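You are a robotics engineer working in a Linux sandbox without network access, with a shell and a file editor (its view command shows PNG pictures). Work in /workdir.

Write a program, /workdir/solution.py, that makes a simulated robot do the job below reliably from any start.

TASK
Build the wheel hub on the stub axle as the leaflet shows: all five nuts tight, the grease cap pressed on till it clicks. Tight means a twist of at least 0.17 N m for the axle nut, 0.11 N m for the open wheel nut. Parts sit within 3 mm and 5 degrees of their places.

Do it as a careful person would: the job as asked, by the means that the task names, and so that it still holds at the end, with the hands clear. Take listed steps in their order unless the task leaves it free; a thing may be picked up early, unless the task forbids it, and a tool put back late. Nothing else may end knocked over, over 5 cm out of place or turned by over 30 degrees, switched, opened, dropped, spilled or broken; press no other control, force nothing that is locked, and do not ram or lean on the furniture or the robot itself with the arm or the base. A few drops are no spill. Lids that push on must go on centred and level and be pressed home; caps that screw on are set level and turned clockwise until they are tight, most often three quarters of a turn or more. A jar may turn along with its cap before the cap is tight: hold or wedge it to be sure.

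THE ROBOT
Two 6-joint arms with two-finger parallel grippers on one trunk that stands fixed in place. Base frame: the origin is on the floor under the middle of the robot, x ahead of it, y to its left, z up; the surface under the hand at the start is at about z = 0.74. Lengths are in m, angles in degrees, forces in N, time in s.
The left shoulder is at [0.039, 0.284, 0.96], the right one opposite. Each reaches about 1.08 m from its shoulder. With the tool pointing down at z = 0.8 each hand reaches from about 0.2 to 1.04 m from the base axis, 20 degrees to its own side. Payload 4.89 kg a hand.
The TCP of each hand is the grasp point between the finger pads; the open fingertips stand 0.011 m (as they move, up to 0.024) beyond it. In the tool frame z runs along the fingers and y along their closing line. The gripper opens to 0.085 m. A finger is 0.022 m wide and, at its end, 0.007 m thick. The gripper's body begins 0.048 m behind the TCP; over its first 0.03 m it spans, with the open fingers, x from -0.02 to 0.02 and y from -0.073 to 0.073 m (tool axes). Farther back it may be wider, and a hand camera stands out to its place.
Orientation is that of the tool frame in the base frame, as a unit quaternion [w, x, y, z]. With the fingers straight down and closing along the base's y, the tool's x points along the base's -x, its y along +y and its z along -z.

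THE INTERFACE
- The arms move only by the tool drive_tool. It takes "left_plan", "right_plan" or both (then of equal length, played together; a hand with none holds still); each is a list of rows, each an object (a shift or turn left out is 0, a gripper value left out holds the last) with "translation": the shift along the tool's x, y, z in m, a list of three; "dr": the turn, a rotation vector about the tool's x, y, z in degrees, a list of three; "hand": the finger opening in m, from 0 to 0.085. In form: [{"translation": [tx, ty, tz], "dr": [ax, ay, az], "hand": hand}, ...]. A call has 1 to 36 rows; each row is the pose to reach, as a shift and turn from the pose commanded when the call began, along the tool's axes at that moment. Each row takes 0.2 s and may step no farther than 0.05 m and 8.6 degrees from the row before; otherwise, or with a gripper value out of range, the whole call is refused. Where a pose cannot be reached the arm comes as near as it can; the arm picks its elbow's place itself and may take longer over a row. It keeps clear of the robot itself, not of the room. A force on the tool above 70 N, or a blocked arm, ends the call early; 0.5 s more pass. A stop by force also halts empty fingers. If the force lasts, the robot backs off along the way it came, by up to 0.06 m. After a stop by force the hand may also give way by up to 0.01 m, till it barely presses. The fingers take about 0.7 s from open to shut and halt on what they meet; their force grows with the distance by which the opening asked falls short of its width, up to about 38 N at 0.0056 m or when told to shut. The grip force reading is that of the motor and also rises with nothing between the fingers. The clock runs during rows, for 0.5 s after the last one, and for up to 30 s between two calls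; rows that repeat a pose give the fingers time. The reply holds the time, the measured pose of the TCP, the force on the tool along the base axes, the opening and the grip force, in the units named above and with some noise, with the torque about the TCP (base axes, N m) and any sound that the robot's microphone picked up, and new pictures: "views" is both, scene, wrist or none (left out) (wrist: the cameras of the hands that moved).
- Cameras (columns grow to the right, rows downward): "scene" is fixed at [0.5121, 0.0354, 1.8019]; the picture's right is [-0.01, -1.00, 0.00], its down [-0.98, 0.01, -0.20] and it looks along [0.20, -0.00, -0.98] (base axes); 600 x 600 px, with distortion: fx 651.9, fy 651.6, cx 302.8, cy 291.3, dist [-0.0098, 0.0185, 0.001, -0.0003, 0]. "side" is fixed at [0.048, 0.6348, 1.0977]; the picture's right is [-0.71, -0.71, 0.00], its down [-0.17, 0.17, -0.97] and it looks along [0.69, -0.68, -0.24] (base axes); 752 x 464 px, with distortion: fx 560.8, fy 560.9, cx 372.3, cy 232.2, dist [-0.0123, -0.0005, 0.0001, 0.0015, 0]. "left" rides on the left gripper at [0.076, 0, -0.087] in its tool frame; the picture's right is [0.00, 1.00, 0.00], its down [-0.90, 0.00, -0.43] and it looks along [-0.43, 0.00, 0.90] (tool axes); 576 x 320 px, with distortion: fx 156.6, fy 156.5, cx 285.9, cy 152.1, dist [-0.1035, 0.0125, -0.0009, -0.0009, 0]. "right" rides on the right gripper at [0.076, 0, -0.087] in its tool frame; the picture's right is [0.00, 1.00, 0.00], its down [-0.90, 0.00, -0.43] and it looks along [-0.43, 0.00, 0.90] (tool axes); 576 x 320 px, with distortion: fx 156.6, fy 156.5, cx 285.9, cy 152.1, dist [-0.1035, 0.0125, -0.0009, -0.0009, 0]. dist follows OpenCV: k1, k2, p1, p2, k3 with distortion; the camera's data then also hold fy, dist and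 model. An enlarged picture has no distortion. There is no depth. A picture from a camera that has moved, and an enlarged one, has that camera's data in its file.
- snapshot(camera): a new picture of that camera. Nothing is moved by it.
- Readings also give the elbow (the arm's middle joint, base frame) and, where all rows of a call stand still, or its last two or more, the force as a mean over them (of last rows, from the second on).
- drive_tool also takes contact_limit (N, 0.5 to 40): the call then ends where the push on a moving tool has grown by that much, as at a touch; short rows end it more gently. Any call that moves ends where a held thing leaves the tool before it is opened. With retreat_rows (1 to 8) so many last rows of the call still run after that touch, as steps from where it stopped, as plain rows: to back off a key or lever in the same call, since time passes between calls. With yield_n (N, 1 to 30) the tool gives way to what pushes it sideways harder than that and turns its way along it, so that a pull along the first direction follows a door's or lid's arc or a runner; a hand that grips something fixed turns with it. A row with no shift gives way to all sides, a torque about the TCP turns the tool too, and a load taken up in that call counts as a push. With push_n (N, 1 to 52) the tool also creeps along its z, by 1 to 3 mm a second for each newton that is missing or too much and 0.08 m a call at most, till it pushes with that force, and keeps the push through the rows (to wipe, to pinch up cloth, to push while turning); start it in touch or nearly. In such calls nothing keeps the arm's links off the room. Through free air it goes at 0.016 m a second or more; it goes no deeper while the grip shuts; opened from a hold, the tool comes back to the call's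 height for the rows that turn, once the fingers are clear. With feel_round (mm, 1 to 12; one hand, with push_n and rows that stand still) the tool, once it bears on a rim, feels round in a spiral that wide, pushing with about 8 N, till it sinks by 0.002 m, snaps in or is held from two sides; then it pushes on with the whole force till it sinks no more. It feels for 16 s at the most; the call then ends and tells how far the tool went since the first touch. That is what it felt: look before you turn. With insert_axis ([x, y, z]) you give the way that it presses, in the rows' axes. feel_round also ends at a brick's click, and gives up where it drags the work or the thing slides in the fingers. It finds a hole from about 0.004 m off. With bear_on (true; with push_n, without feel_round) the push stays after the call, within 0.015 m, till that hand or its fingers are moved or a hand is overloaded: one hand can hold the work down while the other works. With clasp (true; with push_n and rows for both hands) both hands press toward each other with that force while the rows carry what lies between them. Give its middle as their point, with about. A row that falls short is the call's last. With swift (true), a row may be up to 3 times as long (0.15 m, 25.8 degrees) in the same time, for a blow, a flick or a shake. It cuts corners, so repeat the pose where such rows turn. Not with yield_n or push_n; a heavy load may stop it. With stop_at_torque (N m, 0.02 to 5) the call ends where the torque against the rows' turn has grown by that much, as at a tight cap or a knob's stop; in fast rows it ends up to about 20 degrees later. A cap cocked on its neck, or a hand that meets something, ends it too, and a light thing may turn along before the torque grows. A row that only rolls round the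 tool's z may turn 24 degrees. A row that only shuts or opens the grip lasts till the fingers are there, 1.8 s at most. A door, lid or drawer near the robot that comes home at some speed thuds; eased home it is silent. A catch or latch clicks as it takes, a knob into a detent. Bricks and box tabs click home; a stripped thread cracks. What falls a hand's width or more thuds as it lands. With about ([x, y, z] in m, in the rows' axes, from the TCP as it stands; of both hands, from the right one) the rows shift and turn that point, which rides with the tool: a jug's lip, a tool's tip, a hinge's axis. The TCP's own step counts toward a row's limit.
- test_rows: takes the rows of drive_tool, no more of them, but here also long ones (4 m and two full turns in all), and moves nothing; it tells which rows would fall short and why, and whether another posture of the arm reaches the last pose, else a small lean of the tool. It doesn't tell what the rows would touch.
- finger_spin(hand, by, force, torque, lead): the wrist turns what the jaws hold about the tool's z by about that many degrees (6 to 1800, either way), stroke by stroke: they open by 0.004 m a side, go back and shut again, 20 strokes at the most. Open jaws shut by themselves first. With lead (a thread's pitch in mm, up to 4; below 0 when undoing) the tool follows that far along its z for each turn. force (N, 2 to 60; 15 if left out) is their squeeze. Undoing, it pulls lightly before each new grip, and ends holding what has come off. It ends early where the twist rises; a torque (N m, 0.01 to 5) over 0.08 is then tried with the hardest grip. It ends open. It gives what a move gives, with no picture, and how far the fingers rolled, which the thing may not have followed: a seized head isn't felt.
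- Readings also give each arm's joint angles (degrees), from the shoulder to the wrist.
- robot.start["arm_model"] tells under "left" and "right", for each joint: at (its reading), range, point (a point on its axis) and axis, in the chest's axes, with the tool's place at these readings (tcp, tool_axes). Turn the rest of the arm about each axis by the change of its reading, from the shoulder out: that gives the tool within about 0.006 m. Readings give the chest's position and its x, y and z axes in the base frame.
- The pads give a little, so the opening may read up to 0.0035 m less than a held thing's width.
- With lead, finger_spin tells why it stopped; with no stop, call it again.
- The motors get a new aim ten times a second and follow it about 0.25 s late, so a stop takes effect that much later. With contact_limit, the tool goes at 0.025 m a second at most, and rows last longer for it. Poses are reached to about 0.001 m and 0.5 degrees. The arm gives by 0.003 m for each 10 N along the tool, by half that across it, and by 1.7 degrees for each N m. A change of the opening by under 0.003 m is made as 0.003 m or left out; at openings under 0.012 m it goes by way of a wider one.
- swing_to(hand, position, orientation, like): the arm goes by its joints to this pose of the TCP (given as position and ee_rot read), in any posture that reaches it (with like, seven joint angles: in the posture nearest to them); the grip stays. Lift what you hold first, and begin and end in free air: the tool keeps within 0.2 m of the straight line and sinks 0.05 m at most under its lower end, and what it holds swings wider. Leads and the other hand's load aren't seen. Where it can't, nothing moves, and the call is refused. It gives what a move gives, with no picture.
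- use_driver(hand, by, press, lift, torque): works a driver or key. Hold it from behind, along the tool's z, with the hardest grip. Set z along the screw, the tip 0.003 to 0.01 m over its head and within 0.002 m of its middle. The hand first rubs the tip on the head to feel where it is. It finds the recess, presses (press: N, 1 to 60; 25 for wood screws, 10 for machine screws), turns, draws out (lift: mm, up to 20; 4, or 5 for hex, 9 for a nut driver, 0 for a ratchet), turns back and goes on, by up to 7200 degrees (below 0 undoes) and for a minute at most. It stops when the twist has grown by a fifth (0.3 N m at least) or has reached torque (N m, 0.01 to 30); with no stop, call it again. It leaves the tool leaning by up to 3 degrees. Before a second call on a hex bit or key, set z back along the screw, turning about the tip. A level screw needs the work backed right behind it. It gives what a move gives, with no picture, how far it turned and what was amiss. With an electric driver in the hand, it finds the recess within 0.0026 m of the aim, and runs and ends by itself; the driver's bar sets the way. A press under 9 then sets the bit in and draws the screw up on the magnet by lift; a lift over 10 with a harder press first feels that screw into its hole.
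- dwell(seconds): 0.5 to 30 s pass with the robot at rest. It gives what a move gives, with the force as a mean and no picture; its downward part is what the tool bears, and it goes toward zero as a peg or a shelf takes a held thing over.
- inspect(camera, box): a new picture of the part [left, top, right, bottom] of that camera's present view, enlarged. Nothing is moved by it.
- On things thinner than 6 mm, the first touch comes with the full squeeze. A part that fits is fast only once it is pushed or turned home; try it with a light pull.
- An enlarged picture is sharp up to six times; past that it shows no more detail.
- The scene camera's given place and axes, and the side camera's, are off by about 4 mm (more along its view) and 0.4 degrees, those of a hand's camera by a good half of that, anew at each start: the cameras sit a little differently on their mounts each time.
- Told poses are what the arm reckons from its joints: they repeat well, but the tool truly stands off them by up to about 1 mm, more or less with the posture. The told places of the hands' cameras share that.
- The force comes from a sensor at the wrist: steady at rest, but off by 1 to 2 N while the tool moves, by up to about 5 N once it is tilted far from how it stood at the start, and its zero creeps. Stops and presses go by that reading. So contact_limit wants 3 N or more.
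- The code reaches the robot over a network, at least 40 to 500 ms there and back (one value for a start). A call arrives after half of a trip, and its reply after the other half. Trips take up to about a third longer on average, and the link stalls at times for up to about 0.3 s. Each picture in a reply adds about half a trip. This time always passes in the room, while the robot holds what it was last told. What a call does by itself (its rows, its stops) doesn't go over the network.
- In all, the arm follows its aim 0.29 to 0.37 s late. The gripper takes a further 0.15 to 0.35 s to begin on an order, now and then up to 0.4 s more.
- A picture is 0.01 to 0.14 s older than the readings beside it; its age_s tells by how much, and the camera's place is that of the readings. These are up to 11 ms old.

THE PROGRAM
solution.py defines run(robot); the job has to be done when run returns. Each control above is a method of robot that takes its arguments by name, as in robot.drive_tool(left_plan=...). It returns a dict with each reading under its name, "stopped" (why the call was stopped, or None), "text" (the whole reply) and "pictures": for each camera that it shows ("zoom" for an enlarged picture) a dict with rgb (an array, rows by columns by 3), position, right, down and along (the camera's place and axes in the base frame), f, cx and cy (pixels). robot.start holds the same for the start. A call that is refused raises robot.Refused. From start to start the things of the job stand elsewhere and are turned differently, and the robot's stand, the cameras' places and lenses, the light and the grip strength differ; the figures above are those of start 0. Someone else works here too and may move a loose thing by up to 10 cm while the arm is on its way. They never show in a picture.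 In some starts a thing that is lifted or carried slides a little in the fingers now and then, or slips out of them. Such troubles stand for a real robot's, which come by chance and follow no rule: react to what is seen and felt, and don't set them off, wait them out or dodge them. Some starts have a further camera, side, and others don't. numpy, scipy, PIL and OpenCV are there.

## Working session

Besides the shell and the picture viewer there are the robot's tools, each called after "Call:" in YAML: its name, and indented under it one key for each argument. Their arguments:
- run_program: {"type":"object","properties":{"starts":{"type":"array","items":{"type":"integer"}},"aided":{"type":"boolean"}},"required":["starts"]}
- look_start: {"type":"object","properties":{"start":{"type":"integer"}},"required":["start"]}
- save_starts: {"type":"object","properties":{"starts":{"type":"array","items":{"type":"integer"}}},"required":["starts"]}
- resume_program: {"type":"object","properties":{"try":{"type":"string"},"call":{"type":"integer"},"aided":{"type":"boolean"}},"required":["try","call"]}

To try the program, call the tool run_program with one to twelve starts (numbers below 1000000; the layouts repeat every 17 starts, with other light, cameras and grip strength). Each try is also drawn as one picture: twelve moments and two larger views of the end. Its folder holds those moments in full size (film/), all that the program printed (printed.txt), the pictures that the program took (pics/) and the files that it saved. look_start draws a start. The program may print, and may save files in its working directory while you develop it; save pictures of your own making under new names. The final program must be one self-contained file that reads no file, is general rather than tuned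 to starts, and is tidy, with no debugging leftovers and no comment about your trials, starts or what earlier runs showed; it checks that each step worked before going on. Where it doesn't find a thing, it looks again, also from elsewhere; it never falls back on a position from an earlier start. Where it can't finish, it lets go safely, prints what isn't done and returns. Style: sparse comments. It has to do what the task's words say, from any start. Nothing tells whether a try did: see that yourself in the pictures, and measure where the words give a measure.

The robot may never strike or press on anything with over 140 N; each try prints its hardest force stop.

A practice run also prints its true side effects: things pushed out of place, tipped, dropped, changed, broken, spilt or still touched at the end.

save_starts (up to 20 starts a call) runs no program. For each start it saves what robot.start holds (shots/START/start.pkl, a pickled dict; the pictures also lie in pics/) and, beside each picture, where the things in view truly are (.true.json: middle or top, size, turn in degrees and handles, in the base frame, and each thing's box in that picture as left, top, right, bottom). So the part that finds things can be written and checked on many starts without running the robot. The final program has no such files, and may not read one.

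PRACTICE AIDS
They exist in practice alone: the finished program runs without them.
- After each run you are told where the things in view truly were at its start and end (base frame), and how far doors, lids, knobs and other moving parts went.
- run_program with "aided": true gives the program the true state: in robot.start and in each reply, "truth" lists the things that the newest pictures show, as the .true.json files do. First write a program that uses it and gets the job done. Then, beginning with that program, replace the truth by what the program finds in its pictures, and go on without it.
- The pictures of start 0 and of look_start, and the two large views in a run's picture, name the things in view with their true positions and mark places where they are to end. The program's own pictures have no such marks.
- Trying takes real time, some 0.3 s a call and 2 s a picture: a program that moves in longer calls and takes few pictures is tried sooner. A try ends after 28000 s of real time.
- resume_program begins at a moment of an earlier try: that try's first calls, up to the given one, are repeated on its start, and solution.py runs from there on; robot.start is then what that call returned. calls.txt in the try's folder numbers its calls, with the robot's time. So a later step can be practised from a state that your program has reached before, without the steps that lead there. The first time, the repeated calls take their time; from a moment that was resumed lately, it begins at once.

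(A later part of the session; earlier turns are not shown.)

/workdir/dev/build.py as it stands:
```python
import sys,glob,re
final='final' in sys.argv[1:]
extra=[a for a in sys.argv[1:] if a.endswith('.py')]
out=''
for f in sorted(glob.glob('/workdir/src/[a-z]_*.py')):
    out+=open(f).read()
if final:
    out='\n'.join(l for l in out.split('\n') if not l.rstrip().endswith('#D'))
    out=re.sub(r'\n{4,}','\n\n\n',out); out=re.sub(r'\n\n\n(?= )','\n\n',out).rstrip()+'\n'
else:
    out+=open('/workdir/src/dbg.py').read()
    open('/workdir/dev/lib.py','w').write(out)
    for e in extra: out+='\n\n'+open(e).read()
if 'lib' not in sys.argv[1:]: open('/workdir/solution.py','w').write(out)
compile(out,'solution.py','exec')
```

```bash
cd /workdir && grep -v "large\|stock\|spindle" runs/044_start184/log.txt | head -70 | cut -c1-200
```

```text
    ===== survey
[1] 186.2 L drive_ n1 h49  [770.3 149.5 896.2] yaw -11.1 [ 0. -0.] F [ 0.2 -0.  -0.3] T [0.   0.01 0.01] w 48.9 g 0.0 
[2] 190.4 L drive_ n17 h85  [ 320.2  549.5 1001.3] yaw 0.1 [-0.1  0.3] F [-0.2 -0.2 -0.3] T [ 0.05 -0.03  0.02] w 85.3 g 0.0 
    ===== spacer
    grip <tool [852.9 170.5 766.4] yaw 6.5 lean [ 0. -0.] m 0.00> room 7.9
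[16] 224.8 L drive_ n23 h50  [852.6 170.6 888. ] yaw -173.5 [-0.2  0.2] F [ 0.   0.  -0.3] T [0.   0.01 0.01] w 50.5 g 0.1 
[17] 228.4 L drive_ n14  {'contact_limit': 8} [853.1 170.7 826.4] yaw -173.3 [-0.3  0.1] F [ 0.3 -0.3  0.3] T [0.04 0.05 0.02] w 50.5 g 0.0 
    look <spacer [839.1 163.4 753.4] yaw 34.7 lean [-53.5  72.3] m 0.95> -> <spacer [838.9 164.4 753.6] yaw 36.8 lean [-53.8  71.9] m 0.91> [0.24, 0.91]
[19] 232.8 L drive_ n2 h50 {'contact_limit': 8} [853.1 171.8 826.3] yaw -173.3 [-0.3  0.1] F [ 0.1 -0.2  0.1] T [0.02 0.03 0.01] w 50.5 g 0.0 
[20] 236.3 L drive_ n13  {'contact_limit': 8} [852.8 171.4 767. ] yaw -172.9 [0.3 0.1] F [-0.1  0.2  0.1] T [-0.03 -0.01  0.01] w 50.5 g 0.2 
[21] 237.8 L drive_ n1 h0  [852.9 171.3 767.2] yaw -172.9 [0.2 0.1] F [0.2 0.1 0.4] T [-0.02  0.01  0.02] w 34.8 g 23.2 
[22] 238.8 L drive_ n1   [852.9 171.3 767.2] yaw -172.9 [0.2 0.1] F [0.2 0.2 0.4] T [-0.01  0.04  0.01] w 34.8 g 22.8 
[23] 240.5 L drive_ n6   [852.6 171.4 834.2] yaw -172.9 [0.2 0.1] F [-0.2 -0.1 -0.8] T [ 0.02 -0.02  0.  ] w 0.0 g 17.1 stopped in row 5 (left hand): the held thing left the tool
    SETBACK the spacer slipped out of the fingers
[24] 242.1 L drive_ n1 h30  [852.6 171.4 834.1] yaw -172.9 [0.2 0.1] F [ 0.1 -0.3 -0.6] T [ 0.08  0.04 -0.01] w 30.0 g 0.1 
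[25] 244.1 L drive_ n5   [852.5 171.5 888.4] yaw -172.9 [0.2 0.1] F [-0.1  0.  -0.6] T [-0.01 -0.01  0.01] w 30.0 g 0.0 
[26] 249.5 L drive_ n23 h85  [320.1 550.1 999.4] yaw 0.0 [-0.1 -0.1] F [ 0.5 -0.3 -0.2] T [0.07 0.06 0.01] w 85.3 g 0.1 
[40] 278.6 L drive_ n17 h85  [769.8 149.7 904.1] yaw -11.0 [-0.  -0.2] F [ 0.5 -0.3 -0.2] T [0.03 0.08 0.01] w 85.3 g 0.0 
[42] 281.8 L drive_ n9 h85  [770.2 149.5 904.4] yaw 48.8 [-0.   0.1] F [ 0.4 -0.1 -0.5] T [0.02 0.06 0.01] w 85.3 g 0.1 
    grip <tool [855.  160.4 767.9] yaw 168.7 lean [1.8 8.8] m 0.00> room 5.1
[44] 287.5 L drive_ n10 h43  [855.  160.5 890.1] yaw -11.3 [1.9 8.8] F [-0.1  0.4 -0.9] T [-0.05  0.01  0.04] w 42.9 g 0.0 
[45] 291.2 L drive_ n14  {'contact_limit': 8} [854.6 160.7 825.8] yaw -11.2 [1.9 8.8] F [0.1 0.1 0. ] T [-0.01  0.02  0.04] w 42.9 g 0.1 
    look <spacer [858.7 159.6 753.4] yaw -11.9 lean [17.6 88.3] m 0.88> -> <spacer [860.1 160.1 752.1] yaw -12.8 lean [18.9 87.4] m 0.92> [0.26, 0.92]
[47] 293.6 L drive_ n3 h43 {'contact_limit': 8} [854.7 161.  823.3] yaw -12.3 [ 0.1 -0.1] F [ 0.3 -0.3 -0.4] T [0.05 0.05 0.02] w 42.9 g 0.1 
[48] 297.1 L drive_ n13  {'contact_limit': 8} [854.4 161.  764.7] yaw -12.3 [ 0.1 -0. ] F [0.7 0.1 0. ] T [-0.02  0.11  0.02] w 42.9 g 0.1 
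[49] 299.2 L drive_ n1 h0  [854.4 161.  764.8] yaw -12.3 [ 0.1 -0. ] F [0.6 0.1 0.1] T [-0.01  0.07  0.03] w 27.3 g 22.8 
[50] 300.4 L drive_ n1   [854.4 161.  764.8] yaw -12.3 [ 0.1 -0. ] F [0.6 0.1 0.1] T [0.   0.09 0.03] w 27.3 g 23.0 
[51] 302.4 L drive_ n6   [854.3 161.2 836.2] yaw -12.3 [ 0.1 -0. ] F [ 0.8 -0.4 -1.3] T [ 0.05  0.13 -0.01] w 27.3 g 22.6 
[52] 304.0 L drive_ n5   [869.7 284.6 835.5] yaw 0.1 [-0.2  0.8] F [ 0.3 -0.8 -1.1] T [0.13 0.03 0.02] w 0.0 g 17.3 stopped in row 5 (left hand): the held thing left the tool
    SETBACK the spacer slipped out of the fingers
[53] 305.7 L drive_ n1 h30  [869.9 284.8 835.6] yaw 0.2 [-0.   0.8] F [ 0.1 -1.2 -0.4] T [0.15 0.02 0.01] w 30.0 g 0.0 heard: thud
[54] 307.6 L drive_ n5   [869.3 284.8 888.8] yaw 0.2 [-0.   0.8] F [ 0.4 -0.8 -0.7] T [ 0.12  0.06 -0.01] w 30.0 g 0.0 heard: thud, thud, thud
[55] 312.0 L drive_ n17 h85  [319.9 549.6 999.4] yaw 0.1 [-0.   0.2] F [ 0.5 -0.9 -0.1] T [ 0.14  0.07 -0.01] w 85.3 g 0.0 
[69] 338.2 L drive_ n17 h85  [769.7 149.1 906.1] yaw -11.3 [-0.1 -0.1] F [ 0.8  0.2 -0.4] T [-0.03  0.12 -0.01] w 85.3 g 0.0 
[71] 341.4 L drive_ n9 h85  [769.7 149.2 904.8] yaw 48.8 [ 0.1 -0.2] F [ 0.8  0.  -0.2] T [-0.01  0.13  0.01] w 85.3 g 0.1 
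    grip <tool [808.9 202.6 778.2] yaw 89.9 lean [-36.   0.] m 0.00> room 4.5
[73] 349.1 L drive_ n23 h43  [808.7 203.3 891.4] yaw -90.1 [-35.8  -0.1] F [ 2.  -2.5 -1.5] T [ 0.16  0.2  -0.16] w 43.2 g 0.0 
[74] 352.4 L drive_ n12  {'contact_limit': 8} [809.4 202.5 835.9] yaw -90.1 [-35.8   0.1] F [ 1.9 -2.5 -1. ] T [ 0.2   0.2  -0.14] w 43.2 g 0.0 
    look <spacer [808.8 183.4 763.2] yaw 90.0 lean [-90.    0.1] m 0.56> -> <spacer [802.6 204.4 765.5] yaw -0.0 lean [-1.3 90. ] m 0.46> [0.18, 0.26, 0.46, 0.42, 0.23, 0.41]
    SETBACK the spacer is not where it was seen
[76] 354.6 L drive_ n1 h56  [809.4 202.5 836. ] yaw -90.1 [-35.8   0.1] F [ 2.1 -2.3 -1.2] T [ 0.18  0.2  -0.13] w 56.4 g 0.0 
[77] 356.4 L drive_ n5   [809.  202.5 891. ] yaw -90.1 [-35.8   0.1] F [ 2.4 -2.1 -2. ] T [ 0.07  0.26 -0.2 ] w 56.4 g 0.0 
[78] 360.7 L drive_ n17 h85  [320.1 549.6 999.7] yaw -0.1 [ 0.1 -0. ] F [ 0.6 -0.7 -0.1] T [0.11 0.07 0.  ] w 85.3 g 0.0 
[92] 386.0 L drive_ n17 h85  [770.5 149.5 905.2] yaw -11.1 [-0.1 -0.1] F [ 0.3  0.2 -0.3] T [-0.04  0.06  0.01] w 85.3 g 0.1 
[94] 389.2 L drive_ n9 h85  [770.5 150.  905.2] yaw 48.7 [ 0. -0.] F [ 0.1 -0.3  0.1] T [0.05 0.02 0.  ] w 85.3 g 0.0 
    grip <tool [764.9 194.1 777.7] yaw -89.3 lean [-9.  -0.1] m 0.00> room 2.9
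[96] 394.3 L drive_ n8 h37  [765.5 194.3 890.5] yaw 90.7 [-9.2 -0.3] F [ 1.4 -1.2 -0.6] T [ 0.16  0.18 -0.02] w 37.3 g 0.1 
[97] 397.6 L drive_ n12  {'contact_limit': 8} [764.7 194.2 835.8] yaw 90.7 [-9.2 -0.3] F [ 0.9 -1.1 -0.6] T [0.14 0.11 0.  ] w 36.7 g 0.0 
    look <spacer [753.9 191.8 763.2] yaw -178.8 lean [  1.1 -90. ] m 0.56> -> <spacer [753.2 188.8 763. ] yaw 179.5 lean [  0.7 -90. ] m 0.50> [0.2, 0.5, 0.38, 0.39, 0.29, 0.26]
    SETBACK the spacer is not where it was seen
[99] 399.9 L drive_ n1 h50  [764.9 194.2 836. ] yaw 90.7 [-9.2  0.2] F [ 1.  -0.8 -0.5] T [ 0.09  0.14 -0.01] w 50.0 g 0.0 
[100] 401.8 L drive_ n5   [764.5 194.1 890.4] yaw 90.7 [-9.2  0.2] F [ 0.9 -0.7 -0.8] T [ 0.08  0.12 -0.04] w 50.0 g 0.1 
[101] 405.8 L drive_ n16 h85  [ 319.5  548.9 1000.2] yaw 0.1 [-0.1  0.2] F [ 0.7 -0.5 -0.4] T [0.07 0.1  0.01] w 85.3 g 0.0 
[115] 430.8 L drive_ n17 h85  [770.  149.7 905.4] yaw -10.9 [ 0. -0.] F [ 0.2  0.3 -0.3] T [-0.03  0.03  0.01] w 84.8 g 0.0 
[117] 433.9 L drive_ n9 h85  [770.3 149.6 905.5] yaw 48.6 [ 0. -0.] F [ 0.5 -0.1 -0.5] T [0.  0.1 0. ] w 85.3 g 0.0 
[119] 437.3 L drive_ n10 h85  [719.9  30.2 939.4] yaw -21.3 [0.1 0.1] F [ 0.8 -0.1 -0.5] T [0.02 0.12 0.01] w 85.3 g 0.1 
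[126] 445.1 L drive_ n8 h85  [720.  309.3 939.5] yaw 1.7 [ 0.2 -0.1] F [ 0.4 -0.7 -0.2] T [ 0.09  0.07 -0.01] w 85.3 g 0.0 
[131] 452.2 L drive_ n14 h85  [ 669.4 -200.3  939.2] yaw -37.2 [-0.1 -0.2] F [ 0.3  0.3 -0.6] T [-0.04  0.07  0.01] w 85.3 g 0.1 
[138] 460.1 L drive_ n12 h85  [869.9 149.7 939.7] yaw -10.0 [-0.2  0.4] F [ 0.5 -0.6 -0.6] T [0.07 0.08 0.  ] w 85.3 g 0.0 
[145] 470.2 L drive_ n19 h85  [720.3  29.1 939.6] yaw 128.9 [ 0.3 -0.3] F [ 0.9  0.7 -0.9] T [-0.09  0.15  0.02] w 85.3 g 0.0 
[152] 478.7 L drive_ n9 h85  [719.9 309.5 939.2] yaw 151.4 [-0.1 -0.1] F [ 0.3 -0.8 -0.4] T [0.11 0.05 0.01] w 85.3 g 0.1 
[159] 487.7 L drive_ n14 h85  [ 669.6 -200.3  938.6] yaw 112.8 [0.3 0.1] F [ 0.4  0.  -0.4] T [-0.01  0.08 -0.01] w 85.3 g 0.0 
[166] 495.4 L drive_ n12 h85  [870.4 149.5 938.3] yaw 140.2 [0.  0.1] F [ 0.7 -0.5 -0.3] T [0.06 0.1  0.  ] w 85.3 g 0.1 
    grip <tool [476.9 -46.4 768.4] yaw -91.9 lean [36.  -1.2] m 0.00> room 17.0
[173] 505.6 L drive_ n19 h85  [320.  549.3 998.9] yaw -0.2 [-0.3  0. ] F [ 0.6 -0.4 -0.5] T [0.07 0.09 0.  ] w 85.3 g 0.0 
[174] 509.9 R drive_ n17 h43  [476.4 -46.4 890.1] yaw 88.1 [35.6 -1.2] F [-0.2  1.   0.1] T [-0.19  0.02  0.01] w 43.2 g 0.0 
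[175] 513.6 R drive_ n14  {'contact_limit': 8} [477.2 -46.2 825.7] yaw 88.1 [35.7 -1.2] F [-0.2  1.5  0.5] T [-0.27  0.03  0.02] w 43.2 g 0.1 
    look <spacer [476.8 -49.2 753.4] yaw 87.0 lean [-89.9   3.1] m 0.70> -> <spacer [472.5 -52.7 755.1] yaw 82.6 lean [-88.9  12.8] m 0.25> [0.24, 0.21, 0.25, 0.25, 0.22, 0.22]
    SETBACK the spacer is not where it was seen
[177] 515.6 R drive_ n1 h56  [477.2 -46.3 825.6] yaw 88.0 [36.2 -1.3] F [-0.1  1.6  0.6] T [-0.28  0.02  0.01] w 56.4 g 0.0 
```

```bash
cd /workdir
python3 dev/build.py final && wc -l solution.py && awk 'length>120' solution.py; grep -n "#\|open(\|pickle\|log(\|keep(\|trace(\|count()\|draw" solution.py; python3 -m pyflakes solution.py 2>&1 | head; diff dev/final_v1.py solution.py
```

```text
1542 solution.py
53:# Shapes are given in mm, from the middle of their underside. An edge row is a point and its direction.
449:            body.match **= 2  # on edge it is little more than two lines, like many a thing
python3.13: No module named pyflakes
102c102
<                 rows.append(line(foot + low * UP, foot + high * UP, high - low if side_on else 12))
---
>                 rows.append(line(foot + low * UP, foot + high * UP, max(8, high - low) if side_on else 12))
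167c167
<                grip=(34, -1))
---
>                walls=[(17.05, 0.5, 3)], grip=(34, -1))
193a194
>                                (-57, -40, 0, 18, -118, -79),
293a295,297
>     def resembles(self, other, within=0.01):
>         return gap(self.p, other.p) < within and np.linalg.norm(rotvec_of(self.R.T @ other.R)) < np.radians(25)
> 
443a448,449
>         if body.shape is WASHER and body.lies:
>             body.match **= 2  # on edge it is little more than two lines, like many a thing
472c478
<     turns = range(0, 180 if shape.reversible else 360, 10) if shape not in (HUB, WASHER) else ()
---
>     turns = range(0, 180 if shape.reversible else 360, 10) if shape is not HUB else ()
747a754,758
> def raised_to(pose, level):
>     """The gripper's pose, lifted if it reaches below the level."""
>     return pose.shifted(UP * max(0, level - pose.world(pose.shape.surface())[:, 2].min()))
> 
> 
782c793
<         self.loose, self.fitted, self.phantoms, self.blocked = [], [], [], []
---
>         self.loose, self.fitted, self.phantoms, self.blocked, self.barred = [], [], [], [], []
876,878c887,891
<             rivals += [stud for b in rivals if b.shape is HUB for stud in studs_of(b)]
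<             apart = all(gap(b.middle, body.middle) > 0.7 * max(min(b.shape.radius, 0.035), body.shape.radius) + 0.006
<                         for b in rivals)
---
>             if body.shape is WHEEL_NUT or body.match < SURE:
>                 rivals += [stud for b in rivals if b.shape is HUB for stud in studs_of(b)]
>             sizes = [0 if b.shape is STUD else min(b.shape.radius, 0.035) for b in rivals]
>             apart = all(gap(b.middle, body.middle) > 0.7 * max(size, body.shape.radius) + 0.006
>                         for b, size in zip(rivals, sizes))
902c915
<         if joints is None:
---
>         if joints is None or any(pose.resembles(other) for other in self.barred):
1133a1147,1148
>         if part.lies:
>             fits.append(view.refine(part, margin, 0, others, lean_spread=1))
1159,1160c1174
<             if grip and (np.linalg.norm(rotvec_of(grip.R.T @ hand.aim.R)) < np.radians(25)
<                          and gap(grip.p + bench.way_out(grip, part), hand.aim.p) < 0.03):
---
>             if grip and grip.shifted(bench.way_out(grip, part)).resembles(hand.aim, 0.03):
1164c1178,1179
<         out = bench.way_out(grip, part)
---
>         out, low = bench.way_out(grip, part), raised_to(grip, part.lowest + 0.002).p
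>         way_in = [low + out, low] if out.any() else []
1166,1167c1181,1183
<         if hand.move(grip.p + out, grip.R, 0.005, contact_limit=8) and out.any():
<             hand.move(grip.p, grip.R, 0.005, contact_limit=8)
---
>         for p in way_in + [grip.p]:
>             if not hand.move(p, grip.R, 0.005, contact_limit=8):
>                 break
1168a1185
>             bench.barred.append(grip)
1176,1177c1193,1195
<         if out.any() and not hand.move(grip.p + out + UP * 0.006, step=0.005, contact_limit=10):
<             raise Setback(f'the {shape.name} catches under the flange')
---
>         for p in reversed(way_in):
>             if not hand.move(p + UP * 0.004, step=0.005, contact_limit=10):
>                 raise Setback(f'the {shape.name} catches under the flange')
1184c1202,1203
<             pose = bench.roomiest(hand, [hand.holding(place, yaw) for yaw in range(0, 360, 20)])[0]
---
>             poses = [raised_to(hand.holding(place, yaw), bench.level) for yaw in range(0, 360, 20)]
>             pose = bench.roomiest(hand, poses)[0]
1206c1225
<                 if thing is not part:
---
>                 if thing is not part or part.tilt > 8:
```

Call:
run_program:
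  starts: [195,196,197,198,199,200,201,202,203,204,205,206]

```text
start 195: the program ran to its end; ended at 1523 s after 451 calls; force stops 0; side effects: none; picture: runs/045_start195/film.png
truly, at the start (base frame, m): sealed bearing middle [0.653, -0.013, 0.747], turned 37.0 degrees; sealed bearing middle [0.923, 0.186, 0.747], turned 43.0 degrees; spacer tube middle [0.864, 0.075, 0.751], turned 177.0 degrees; wheel hub middle [0.726, 0.403, 0.766], turned -78.0 degrees; thrust washer middle [0.673, -0.112, 0.759], turned -99.0 degrees; axle nut middle [0.761, 0.058, 0.747], turned 5.0 degrees; grease cap middle [0.945, -0.17, 0.756], turned 33.0 degrees; open wheel nut middle [1.008, 0.214, 0.749], turned 87.0 degrees; open wheel nut middle [0.775, 0.139, 0.749], turned -130.0 degrees; open wheel nut middle [0.927, 0.313, 0.749], turned 153.0 degrees; open wheel nut middle [0.977, 0.105, 0.749], turned 46.0 degrees; washer peg middle [0.673, -0.112, 0.751], turned -99.0 degrees
truly, at the end (base frame, m): sealed bearing middle [0.82, 0.25, 0.787], turned 51.0 degrees; sealed bearing middle [0.82, 0.25, 0.823], turned 37.0 degrees; spacer tube middle [0.82, 0.25, 0.805], turned 178.0 degrees; wheel hub middle [0.82, 0.25, 0.806], turned -90.0 degrees; thrust washer middle [0.821, 0.249, 0.831], turned -15.0 degrees; axle nut middle [0.82, 0.25, 0.84], turned -19.0 degrees; grease cap middle [0.82, 0.25, 0.84], turned 72.0 degrees; open wheel nut middle [0.87, 0.201, 0.813], turned 107.0 degrees; open wheel nut middle [0.771, 0.2, 0.813], turned -103.0 degrees; open wheel nut middle [0.869, 0.3, 0.813], turned -163.0 degrees; open wheel nut middle [0.77, 0.299, 0.813], turned -13.0 degrees

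start 196: the program ran to its end; ended at 1710 s after 497 calls; force stops 0; side effects: none; picture: runs/045_start196/film.png
truly, at the start (base frame, m): sealed bearing middle [0.651, -0.113, 0.747], turned -54.0 degrees; sealed bearing middle [0.729, -0.059, 0.747], turned -85.0 degrees; spacer tube middle [0.828, 0.056, 0.751], turned -89.0 degrees; wheel hub middle [0.685, 0.317, 0.766], turned 175.0 degrees; thrust washer middle [0.748, -0.144, 0.759], turned -94.0 degrees; axle nut middle [0.62, 0.187, 0.747], turned 118.0 degrees; grease cap middle [0.815, -0.063, 0.756], turned 174.0 degrees; open wheel nut middle [0.61, 0.075, 0.749], turned -161.0 degrees; open wheel nut middle [0.613, 0.128, 0.749], turned -143.0 degrees; open wheel nut middle [0.764, -0.278, 0.749], turned 92.0 degrees; open wheel nut middle [0.628, -0.193, 0.749], turned -43.0 degrees; washer peg middle [0.748, -0.144, 0.751], turned -94.0 degrees
truly, at the end (base frame, m): sealed bearing middle [0.72, 0.1, 0.787], turned -42.0 degrees; sealed bearing middle [0.72, 0.1, 0.823], turned -65.0 degrees; spacer tube middle [0.72, 0.1, 0.805], turned -108.0 degrees; wheel hub middle [0.72, 0.1, 0.806], turned 180.0 degrees; thrust washer middle [0.721, 0.1, 0.832], turned -120.0 degrees; axle nut middle [0.72, 0.1, 0.84], turned 98.0 degrees; grease cap middle [0.72, 0.1, 0.84], turned -160.0 degrees; open wheel nut middle [0.77, 0.149, 0.813], turned -104.0 degrees; open wheel nut middle [0.671, 0.15, 0.813], turned -135.0 degrees; open wheel nut middle [0.769, 0.05, 0.813], turned 45.0 degrees; open wheel nut middle [0.67, 0.051, 0.813], turned 16.0 degrees
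Looking again: the bearing is not where it was seen.
Looking again: the wheel nut slipped out of the fingers.
Looking again: the hub slipped out of the fingers.

start 197: the program ran to its end; ended at 1464 s after 393 calls; force stops 0; side effects: none; picture: runs/045_start197/film.png
truly, at the start (base frame, m): sealed bearing middle [0.899, -0.13, 0.747], turned 52.0 degrees; sealed bearing middle [0.791, 0.081, 0.747], turned -62.0 degrees; spacer tube middle [0.606, 0.304, 0.751], turned -5.0 degrees; wheel hub middle [0.796, 0.452, 0.766], turned -175.0 degrees; thrust washer middle [0.573, -0.133, 0.759], turned -128.0 degrees; axle nut middle [0.662, 0.011, 0.747], turned -158.0 degrees; grease cap middle [0.981, -0.013, 0.756], turned 20.0 degrees; open wheel nut middle [0.566, 0.239, 0.749], turned 55.0 degrees; open wheel nut middle [0.63, 0.117, 0.749], turned -103.0 degrees; open wheel nut middle [0.674, 0.076, 0.749], turned -21.0 degrees; open wheel nut middle [0.671, -0.087, 0.749], turned 63.0 degrees; washer peg middle [0.573, -0.133, 0.751], turned -128.0 degrees
truly, at the end (base frame, m): sealed bearing middle [0.72, 0.25, 0.823], turned 71.0 degrees; sealed bearing middle [0.72, 0.25, 0.787], turned -57.0 degrees; spacer tube middle [0.72, 0.25, 0.805], turned -11.0 degrees; wheel hub middle [0.72, 0.249, 0.806], turned -180.0 degrees; thrust washer middle [0.72, 0.25, 0.832], turned -101.0 degrees; axle nut middle [0.72, 0.25, 0.84], turned 170.0 degrees; grease cap middle [0.72, 0.249, 0.84], turned 14.0 degrees; open wheel nut middle [0.67, 0.2, 0.813], turned 76.0 degrees; open wheel nut middle [0.769, 0.299, 0.813], turned -43.0 degrees; open wheel nut middle [0.769, 0.2, 0.813], turned -13.0 degrees; open wheel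 nut middle [0.67, 0.299, 0.813], turned 46.0 degrees
Looking again: the bearing slipped out of the fingers.

start 198: the program ran to its end; ended at 1617 s after 483 calls; force stops 0; side effects: none; picture: runs/045_start198/film.png
truly, at the start (base frame, m): sealed bearing middle [0.838, -0.256, 0.747], turned 176.0 degrees; sealed bearing middle [0.654, 0.043, 0.747], turned -109.0 degrees; spacer tube middle [1.025, -0.146, 0.751], turned 54.0 degrees; wheel hub middle [0.817, 0.223, 0.766], turned 65.0 degrees; thrust washer middle [0.657, -0.28, 0.759], turned -122.0 degrees; axle nut middle [0.717, -0.126, 0.747], turned 104.0 degrees; grease cap middle [0.676, -0.033, 0.756], turned 88.0 degrees; open wheel nut middle [0.808, -0.051, 0.749], turned -108.0 degrees; open wheel nut middle [0.89, -0.12, 0.749], turned 41.0 degrees; open wheel nut middle [0.901, -0.221, 0.749], turned 12.0 degrees; open wheel nut middle [0.589, -0.211, 0.749], turned -97.0 degrees; washer peg middle [0.657, -0.28, 0.751], turned -122.0 degrees
truly, at the end (base frame, m): sealed bearing middle [0.77, 0.1, 0.823], turned -178.0 degrees; sealed bearing middle [0.77, 0.1, 0.787], turned -106.0 degrees; spacer tube middle [0.77, 0.1, 0.805], turned 92.0 degrees; wheel hub middle [0.77, 0.1, 0.806], turned 90.0 degrees; thrust washer middle [0.77, 0.099, 0.832], turned -118.0 degrees; axle nut middle [0.77, 0.1, 0.84], turned 94.0 degrees; grease cap middle [0.77, 0.1, 0.84], turned 75.0 degrees; open wheel nut middle [0.82, 0.149, 0.813], turned -43.0 degrees; open wheel nut middle [0.721, 0.149, 0.813], turned -15.0 degrees; open wheel nut middle [0.82, 0.05, 0.813], turned -14.0 degrees; open wheel nut middle [0.721, 0.05, 0.813], turned -44.0 degrees
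Looking again: the spacer slipped out of the fingers.
Looking again: the wheel nut slipped out of the fingers.

start 199: the program ran to its end; ended at 1723 s after 534 calls; force stops 0; side effects: none; picture: runs/045_start199/film.png
truly, at the start (base frame, m): sealed bearing middle [0.914, 0.24, 0.747], turned 113.0 degrees; sealed bearing middle [0.776, 0.006, 0.747], turned -105.0 degrees; spacer tube middle [0.613, 0.292, 0.751], turned 38.0 degrees; wheel hub middle [0.832, 0.393, 0.766], turned -171.0 degrees; thrust washer middle [0.768, -0.079, 0.759], turned -89.0 degrees; axle nut middle [0.686, -0.057, 0.747], turned -97.0 degrees; grease cap middle [0.797, -0.222, 0.756], turned 100.0 degrees; open wheel nut middle [0.846, 0.083, 0.749], turned -134.0 degrees; open wheel nut middle [0.683, 0.038, 0.749], turned -118.0 degrees; open wheel nut middle [0.624, 0.1, 0.749], turned -149.0 degrees; open wheel nut middle [0.903, -0.119, 0.749], turned -113.0 degrees; washer peg middle [0.768, -0.079, 0.751], turned -89.0 degrees
truly, at the end (base frame, m): sealed bearing middle [0.77, 0.2, 0.787], turned 114.0 degrees; sealed bearing middle [0.77, 0.2, 0.823], turned -100.0 degrees; spacer tube middle [0.77, 0.2, 0.805], turned 57.0 degrees; wheel hub middle [0.77, 0.2, 0.806], turned -180.0 degrees; thrust washer middle [0.77, 0.199, 0.832], turned -106.0 degrees; axle nut middle [0.77, 0.2, 0.84], turned -134.0 degrees; grease cap middle [0.77, 0.2, 0.84], turned 123.0 degrees; open wheel nut middle [0.721, 0.249, 0.813], turned 45.0 degrees; open wheel nut middle [0.82, 0.249, 0.813], turned -43.0 degrees; open wheel nut middle [0.721, 0.15, 0.813], turned -43.0 degrees; open wheel nut middle [0.82, 0.15, 0.813], turned -75.0 degrees
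Looking again: the spacer is not where it was seen.
Looking again: the spacer slipped out of the fingers.
Looking again: the axle nut slipped out of the fingers.
Looking again: the wheel nut slipped out of the fingers.
Looking again: the wheel nut slipped out of the fingers.

start 200: the program ran to its end; ended at 1728 s after 494 calls; force stops 0; side effects: none; picture: runs/045_start200/film.png
truly, at the start (base frame, m): sealed bearing middle [0.567, -0.028, 0.747], turned 81.0 degrees; sealed bearing middle [0.887, -0.039, 0.747], turned 99.0 degrees; spacer tube middle [0.835, 0.132, 0.751], turned -117.0 degrees; wheel hub middle [0.602, 0.153, 0.766], turned 122.0 degrees; thrust washer middle [0.568, -0.15, 0.759], turned -83.0 degrees; axle nut middle [0.76, 0.014, 0.747], turned -14.0 degrees; grease cap middle [0.72, -0.3, 0.756], turned -134.0 degrees; open wheel nut middle [0.685, -0.162, 0.749], turned -122.0 degrees; open wheel nut middle [0.862, 0.056, 0.749], turned -92.0 degrees; open wheel nut middle [0.639, -0.018, 0.749], turned 102.0 degrees; open wheel nut middle [0.851, -0.138, 0.749], turned 19.0 degrees; washer peg middle [0.568, -0.15, 0.751], turned -83.0 degrees
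truly, at the end (base frame, m): sealed bearing middle [0.72, 0.15, 0.787], turned 99.0 degrees; sealed bearing middle [0.72, 0.15, 0.823], turned -164.0 degrees; spacer tube middle [0.72, 0.15, 0.805], turned -134.0 degrees; wheel hub middle [0.72, 0.15, 0.806], turned 90.0 degrees; thrust washer middle [0.72, 0.15, 0.832], turned -24.0 degrees; axle nut middle [0.72, 0.15, 0.84], turned -6.0 degrees; grease cap middle [0.72, 0.15, 0.84], turned -106.0 degrees; open wheel nut middle [0.77, 0.2, 0.813], turned -45.0 degrees; open wheel nut middle [0.671, 0.2, 0.813], turned -75.0 degrees; open wheel nut middle [0.67, 0.101, 0.813], turned -163.0 degrees; open wheel nut middle [0.769, 0.101, 0.813], turned -13.0 degrees
Looking again: the spacer is not where it was seen.
Looking again: the spacer slipped out of the fingers.
Looking again: the bearing slipped out of the fingers.

start 201: the program ran to its end; ended at 1736 s after 564 calls; force stops 0; side effects: none; picture: runs/045_start201/film.png
truly, at the start (base frame, m): sealed bearing middle [0.787, -0.142, 0.747], turned -62.0 degrees; sealed bearing middle [0.897, 0.046, 0.747], turned -113.0 degrees; spacer tube middle [0.899, 0.193, 0.751], turned 132.0 degrees; wheel hub middle [0.849, 0.46, 0.766], turned -57.0 degrees; thrust washer middle [0.655, -0.176, 0.759], turned -82.0 degrees; axle nut middle [0.745, -0.244, 0.747], turned 139.0 degrees; grease cap middle [0.717, 0.029, 0.756], turned 5.0 degrees; open wheel nut middle [0.9, -0.25, 0.749], turned -90.0 degrees; open wheel nut middle [0.678, 0.229, 0.749], turned -151.0 degrees; open wheel nut middle [0.703, -0.105, 0.749], turned -28.0 degrees; open wheel nut middle [0.851, -0.063, 0.749], turned 174.0 degrees; washer peg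 middle [0.655, -0.176, 0.751], turned -82.0 degrees
truly, at the end (base frame, m): sealed bearing middle [0.77, 0.15, 0.823], turned -63.0 degrees; sealed bearing middle [0.77, 0.15, 0.787], turned -117.0 degrees; spacer tube middle [0.77, 0.149, 0.805], turned 117.0 degrees; wheel hub middle [0.77, 0.149, 0.806], turned -90.0 degrees; thrust washer middle [0.769, 0.15, 0.831], turned -33.0 degrees; axle nut middle [0.77, 0.15, 0.84], turned 150.0 degrees; grease cap middle [0.77, 0.149, 0.84], turned 17.0 degrees; open wheel nut middle [0.82, 0.1, 0.813], turned -134.0 degrees; open wheel nut middle [0.82, 0.199, 0.813], turned -103.0 degrees; open wheel nut middle [0.721, 0.1, 0.813], turned 77.0 degrees; open wheel nut middle [0.721, 0.199, 0.813], turned 166.0 degrees
Looking again: the spacer slipped out of the fingers.
Looking again: the spacer is not where it was seen.
Looking again: the bearing slipped out of the fingers.

start 202: the program ran to its end; ended at 1633 s after 448 calls; force stops 0; side effects: none; picture: runs/045_start202/film.png
truly, at the start (base frame, m): sealed bearing middle [0.737, -0.095, 0.747], turned -13.0 degrees; sealed bearing middle [0.629, -0.081, 0.747], turned 3.0 degrees; spacer tube middle [0.726, -0.337, 0.751], turned 112.0 degrees; wheel hub middle [0.668, 0.229, 0.766], turned 24.0 degrees; thrust washer middle [0.651, -0.259, 0.759], turned -87.0 degrees; axle nut middle [0.535, -0.116, 0.747], turned -17.0 degrees; grease cap middle [0.886, -0.155, 0.756], turned -102.0 degrees; open wheel nut middle [0.768, -0.16, 0.749], turned 39.0 degrees; open wheel nut middle [0.62, -0.33, 0.749], turned -43.0 degrees; open wheel nut middle [0.552, -0.352, 0.749], turned -134.0 degrees; open wheel nut middle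 [0.796, -0.269, 0.749], turned -81.0 degrees; washer peg middle [0.651, -0.259, 0.751], turned -87.0 degrees
truly, at the end (base frame, m): sealed bearing middle [0.72, 0.05, 0.787], turned -5.0 degrees; sealed bearing middle [0.72, 0.05, 0.823], turned -28.0 degrees; spacer tube middle [0.72, 0.05, 0.805], turned 116.0 degrees; wheel hub middle [0.72, 0.05, 0.806], turned 0.0 degrees; thrust washer middle [0.721, 0.049, 0.831], turned -119.0 degrees; axle nut middle [0.72, 0.05, 0.84], turned -37.0 degrees; grease cap middle [0.72, 0.05, 0.84], turned -80.0 degrees; open wheel nut middle [0.671, 0.0, 0.813], turned 136.0 degrees; open wheel nut middle [0.671, 0.099, 0.813], turned -135.0 degrees; open wheel nut middle [0.77, 0.099, 0.813], turned -104.0 degrees; open wheel nut middle [0.77, 0.0, 0.813], turned -74.0 degrees

start 203: the program ran to its end; ended at 1610 s after 419 calls; force stops 0; side effects: none; picture: runs/045_start203/film.png
truly, at the start (base frame, m): sealed bearing middle [0.702, 0.138, 0.747], turned 37.0 degrees; sealed bearing middle [1.0, -0.069, 0.747], turned 96.0 degrees; spacer tube middle [0.75, 0.206, 0.751], turned 96.0 degrees; wheel hub middle [0.899, 0.395, 0.766], turned -114.0 degrees; thrust washer middle [0.758, -0.196, 0.759], turned -72.0 degrees; axle nut middle [0.81, -0.038, 0.747], turned 177.0 degrees; grease cap middle [0.866, -0.243, 0.756], turned -42.0 degrees; open wheel nut middle [0.734, -0.281, 0.749], turned 78.0 degrees; open wheel nut middle [0.701, -0.025, 0.749], turned -101.0 degrees; open wheel nut middle [0.988, 0.01, 0.749], turned -12.0 degrees; open wheel nut middle [0.907, -0.088, 0.749], turned -18.0 degrees
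truly, at the end (base frame, m): sealed bearing middle [0.82, 0.1, 0.787], turned 32.0 degrees; sealed bearing middle [0.82, 0.1, 0.823], turned 95.0 degrees; spacer tube middle [0.82, 0.1, 0.805], turned 97.0 degrees; wheel hub middle [0.82, 0.1, 0.806], turned -90.0 degrees; thrust washer middle [0.82, 0.1, 0.832], turned -26.0 degrees; axle nut middle [0.82, 0.1, 0.84], turned -143.0 degrees; grease cap middle [0.82, 0.1, 0.84], turned -34.0 degrees; open wheel nut middle [0.771, 0.051, 0.813], turned 136.0 degrees; open wheel nut middle [0.87, 0.149, 0.813], turned -44.0 degrees; open wheel nut middle [0.87, 0.05, 0.813], turned -14.0 degrees; open wheel nut middle [0.771, 0.15, 0.813], turned -14.0 degrees

start 204: the program ran to its end; ended at 1569 s after 464 calls; force stops 0; side effects: none; picture: runs/045_start204/film.png
truly, at the start (base frame, m): sealed bearing middle [0.645, -0.131, 0.747], turned -77.0 degrees; sealed bearing middle [0.553, -0.16, 0.747], turned 85.0 degrees; spacer tube middle [0.641, -0.058, 0.751], turned 158.0 degrees; wheel hub middle [0.659, 0.341, 0.766], turned -17.0 degrees; thrust washer middle [0.675, -0.215, 0.759], turned -114.0 degrees; axle nut middle [0.764, -0.02, 0.747], turned -126.0 degrees; grease cap middle [0.857, -0.003, 0.756], turned 91.0 degrees; open wheel nut middle [0.732, -0.076, 0.749], turned 72.0 degrees; open wheel nut middle [0.793, 0.194, 0.749], turned -164.0 degrees; open wheel nut middle [0.651, 0.006, 0.749], turned -173.0 degrees; open wheel nut middle [0.774, -0.18, 0.749], turned 67.0 degrees; washer peg middle [0.675, -0.215, 0.751], turned -114.0 degrees
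truly, at the end (base frame, m): sealed bearing middle [0.72, 0.1, 0.787], turned -63.0 degrees; sealed bearing middle [0.72, 0.1, 0.823], turned 112.0 degrees; spacer tube middle [0.72, 0.1, 0.805], turned 171.0 degrees; wheel hub middle [0.72, 0.1, 0.806], turned 0.0 degrees; thrust washer middle [0.72, 0.1, 0.832], turned -24.0 degrees; axle nut middle [0.72, 0.1, 0.84], turned 169.0 degrees; grease cap middle [0.72, 0.1, 0.84], turned 85.0 degrees; open wheel nut middle [0.77, 0.149, 0.813], turned 135.0 degrees; open wheel nut middle [0.67, 0.051, 0.813], turned -43.0 degrees; open wheel nut middle [0.671, 0.15, 0.813], turned 166.0 degrees; open wheel nut middle [0.769, 0.05, 0.813], turned 46.0 degrees
Looking again: the fingers did not close squarely on the axle nut.

start 205: the program ran to its end; ended at 1521 s after 453 calls; force stops 0; side effects: none; picture: runs/045_start205/film.png
truly, at the start (base frame, m): sealed bearing middle [0.912, 0.01, 0.747], turned 24.0 degrees; sealed bearing middle [0.714, -0.118, 0.747], turned -31.0 degrees; spacer tube middle [0.738, 0.166, 0.751], turned -47.0 degrees; wheel hub middle [0.866, 0.425, 0.766], turned 151.0 degrees; thrust washer middle [0.721, -0.26, 0.759], turned -78.0 degrees; axle nut middle [0.78, -0.006, 0.747], turned 125.0 degrees; grease cap middle [0.659, 0.041, 0.756], turned -9.0 degrees; open wheel nut middle [0.826, 0.275, 0.749], turned -155.0 degrees; open wheel nut middle [0.683, 0.196, 0.749], turned -5.0 degrees; open wheel nut middle [0.881, -0.118, 0.749], turned 7.0 degrees; open wheel nut middle [0.806, -0.116, 0.749], turned -9.0 degrees; washer peg middle [0.721, -0.26, 0.751], turned -78.0 degrees
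truly, at the end (base frame, m): sealed bearing middle [0.82, 0.1, 0.823], turned 33.0 degrees; sealed bearing middle [0.82, 0.1, 0.787], turned -16.0 degrees; spacer tube middle [0.82, 0.1, 0.805], turned -56.0 degrees; wheel hub middle [0.82, 0.1, 0.806], turned 90.0 degrees; thrust washer middle [0.82, 0.1, 0.832], turned -18.0 degrees; axle nut middle [0.82, 0.1, 0.84], turned 106.0 degrees; grease cap middle [0.82, 0.1, 0.84], turned -3.0 degrees; open wheel nut middle [0.869, 0.15, 0.813], turned -104.0 degrees; open wheel nut middle [0.771, 0.05, 0.813], turned 77.0 degrees; open wheel nut middle [0.87, 0.051, 0.813], turned -15.0 degrees; open wheel nut middle [0.77, 0.149, 0.813], turned -13.0 degrees
Looking again: the wheel nut is not where it was seen.

start 206: the program ran to its end; ended at 1598 s after 463 calls; force stops 0; side effects: none; picture: runs/045_start206/film.png
truly, at the start (base frame, m): sealed bearing middle [0.928, 0.181, 0.747], turned -179.0 degrees; sealed bearing middle [0.698, 0.003, 0.747], turned -154.0 degrees; spacer tube middle [0.619, 0.144, 0.751], turned 158.0 degrees; wheel hub middle [0.821, 0.406, 0.766], turned -109.0 degrees; thrust washer middle [0.716, -0.088, 0.759], turned -70.0 degrees; axle nut middle [0.921, 0.1, 0.747], turned -87.0 degrees; grease cap middle [0.848, -0.037, 0.756], turned -107.0 degrees; open wheel nut middle [0.694, 0.249, 0.749], turned 129.0 degrees; open wheel nut middle [0.936, -0.184, 0.749], turned -29.0 degrees; open wheel nut middle [0.729, -0.206, 0.749], turned -121.0 degrees; open wheel nut middle [0.838, -0.152, 0.749], turned 177.0 degrees; washer peg middle [0.716, -0.088, 0.751], turned -70.0 degrees
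truly, at the end (base frame, m): sealed bearing middle [0.77, 0.15, 0.823], turned -164.0 degrees; sealed bearing middle [0.77, 0.15, 0.787], turned -147.0 degrees; spacer tube middle [0.77, 0.15, 0.805], turned 154.0 degrees; wheel hub middle [0.77, 0.15, 0.806], turned -90.0 degrees; thrust washer middle [0.769, 0.15, 0.832], turned -107.0 degrees; axle nut middle [0.77, 0.15, 0.84], turned -75.0 degrees; grease cap middle [0.77, 0.15, 0.84], turned -88.0 degrees; open wheel nut middle [0.82, 0.199, 0.813], turned -164.0 degrees; open wheel nut middle [0.82, 0.1, 0.813], turned -124.0 degrees; open wheel nut middle [0.721, 0.1, 0.813], turned -44.0 degrees; open wheel nut middle [0.721, 0.199, 0.813], turned 166.0 degrees
Looking again: the fingers did not close squarely on the wheel nut.
```

```bash
cd /workdir && ls -l --time-style=full-iso solution.py && ls runs/045_start195 && cp solution.py dev/final_v2.py && grep -c "#D\|def hook\|pickle" solution.py; for s in $(seq 195 206); do echo "$s slips=$(grep -c slipped runs/045_start$s/printed.txt) other=$(grep -vc slipped runs/045_start$s/printed.txt) notdone=$(grep -c 'Not done\|not clear' runs/045_start$s/printed.txt)"; done
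python3 - <<'EOF'
import cv2, numpy as np
ims=[]
for s in range(195,207):
    im=cv2.imread(f'/workdir/runs/045_start{s}/film.png')[600:,120:520]
    cv2.putText(im,str(s),(5,390),0,0.8,(0,0,255),2); ims.append(im)
cv2.imwrite('/tmp/a.png',np.vstack([np.hstack(ims[k:k+4]) for k in (0,4,8)]))
EOF
```

```text
-rw-r--r-- 1 agent agent 76598 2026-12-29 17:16:18.810255521 +0000 solution.py
calls.txt
film
film.png
pics
printed.txt
solution.py
0
195 slips=0 other=0 notdone=0
196 slips=2 other=1 notdone=0
197 slips=1 other=0 notdone=0
198 slips=2 other=0 notdone=0
199 slips=4 other=1 notdone=0
200 slips=2 other=1 notdone=0
201 slips=2 other=1 notdone=0
202 slips=0 other=0 notdone=0
203 slips=0 other=0 notdone=0
204 slips=0 other=1 notdone=0
205 slips=0 other=1 notdone=0
206 slips=0 other=1 notdone=0
```

View /tmp/a.png

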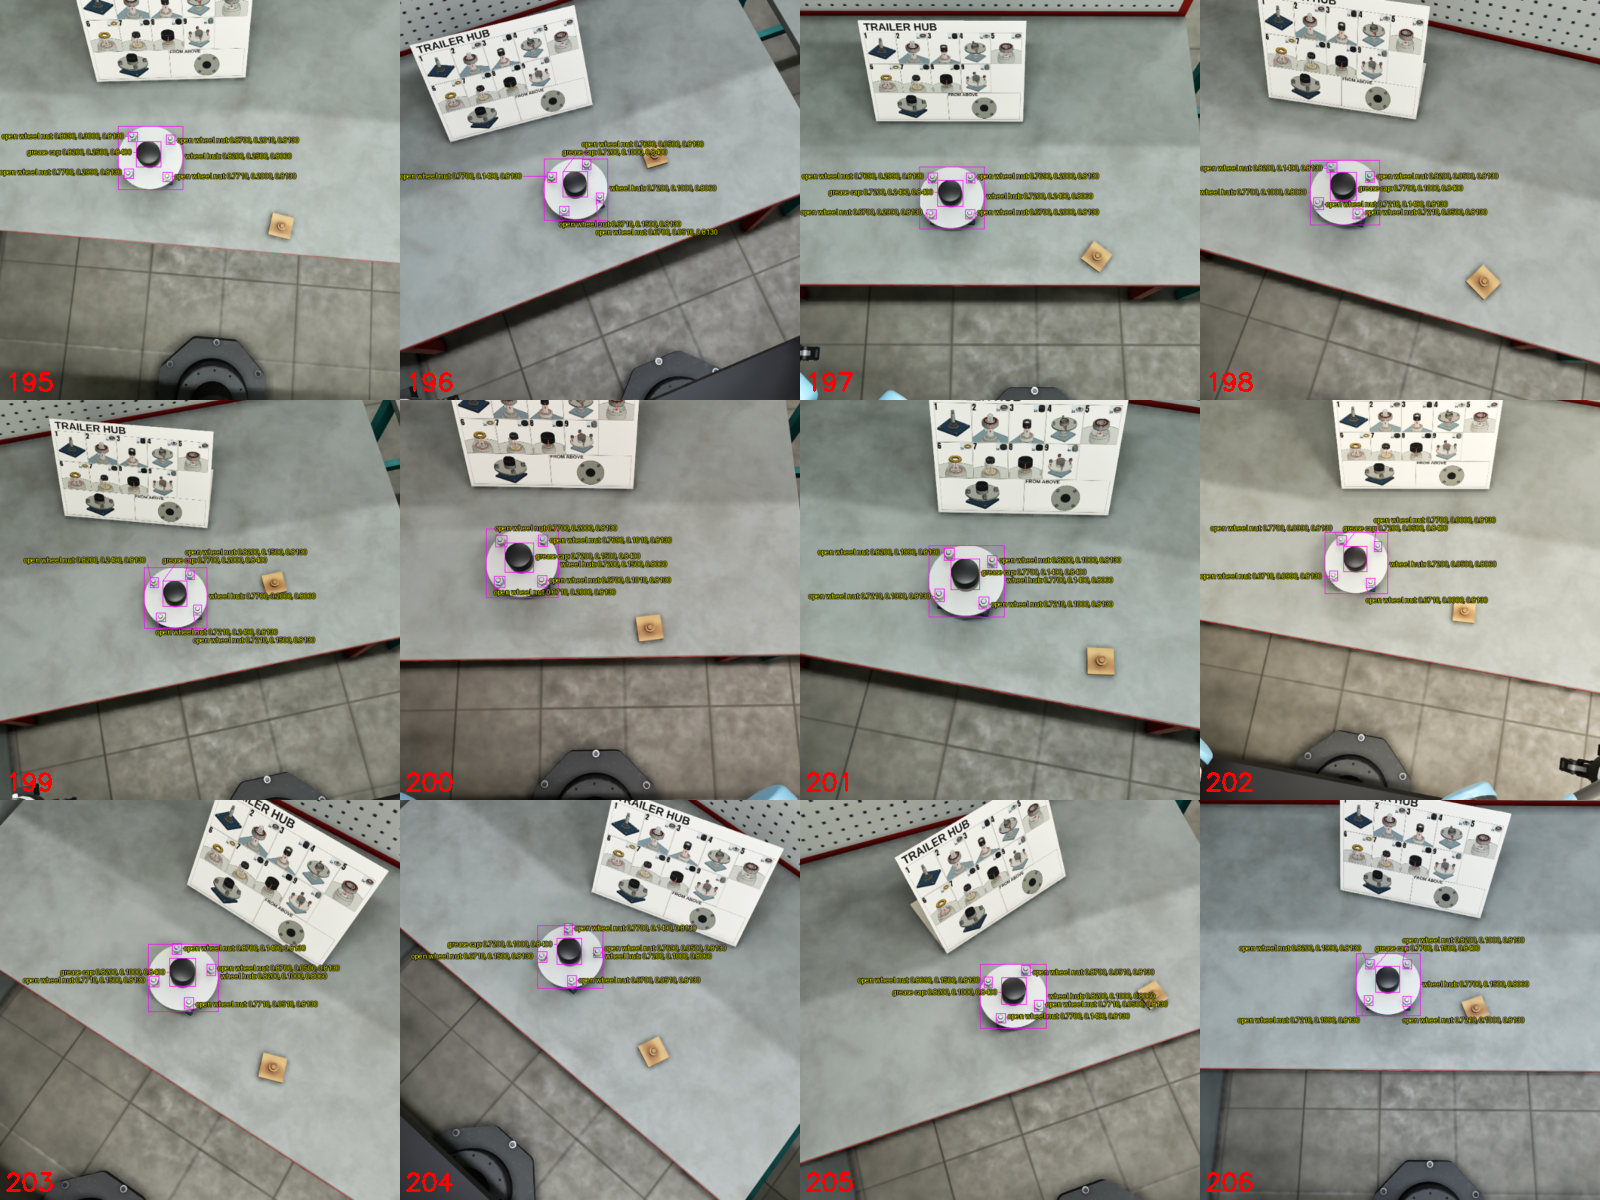

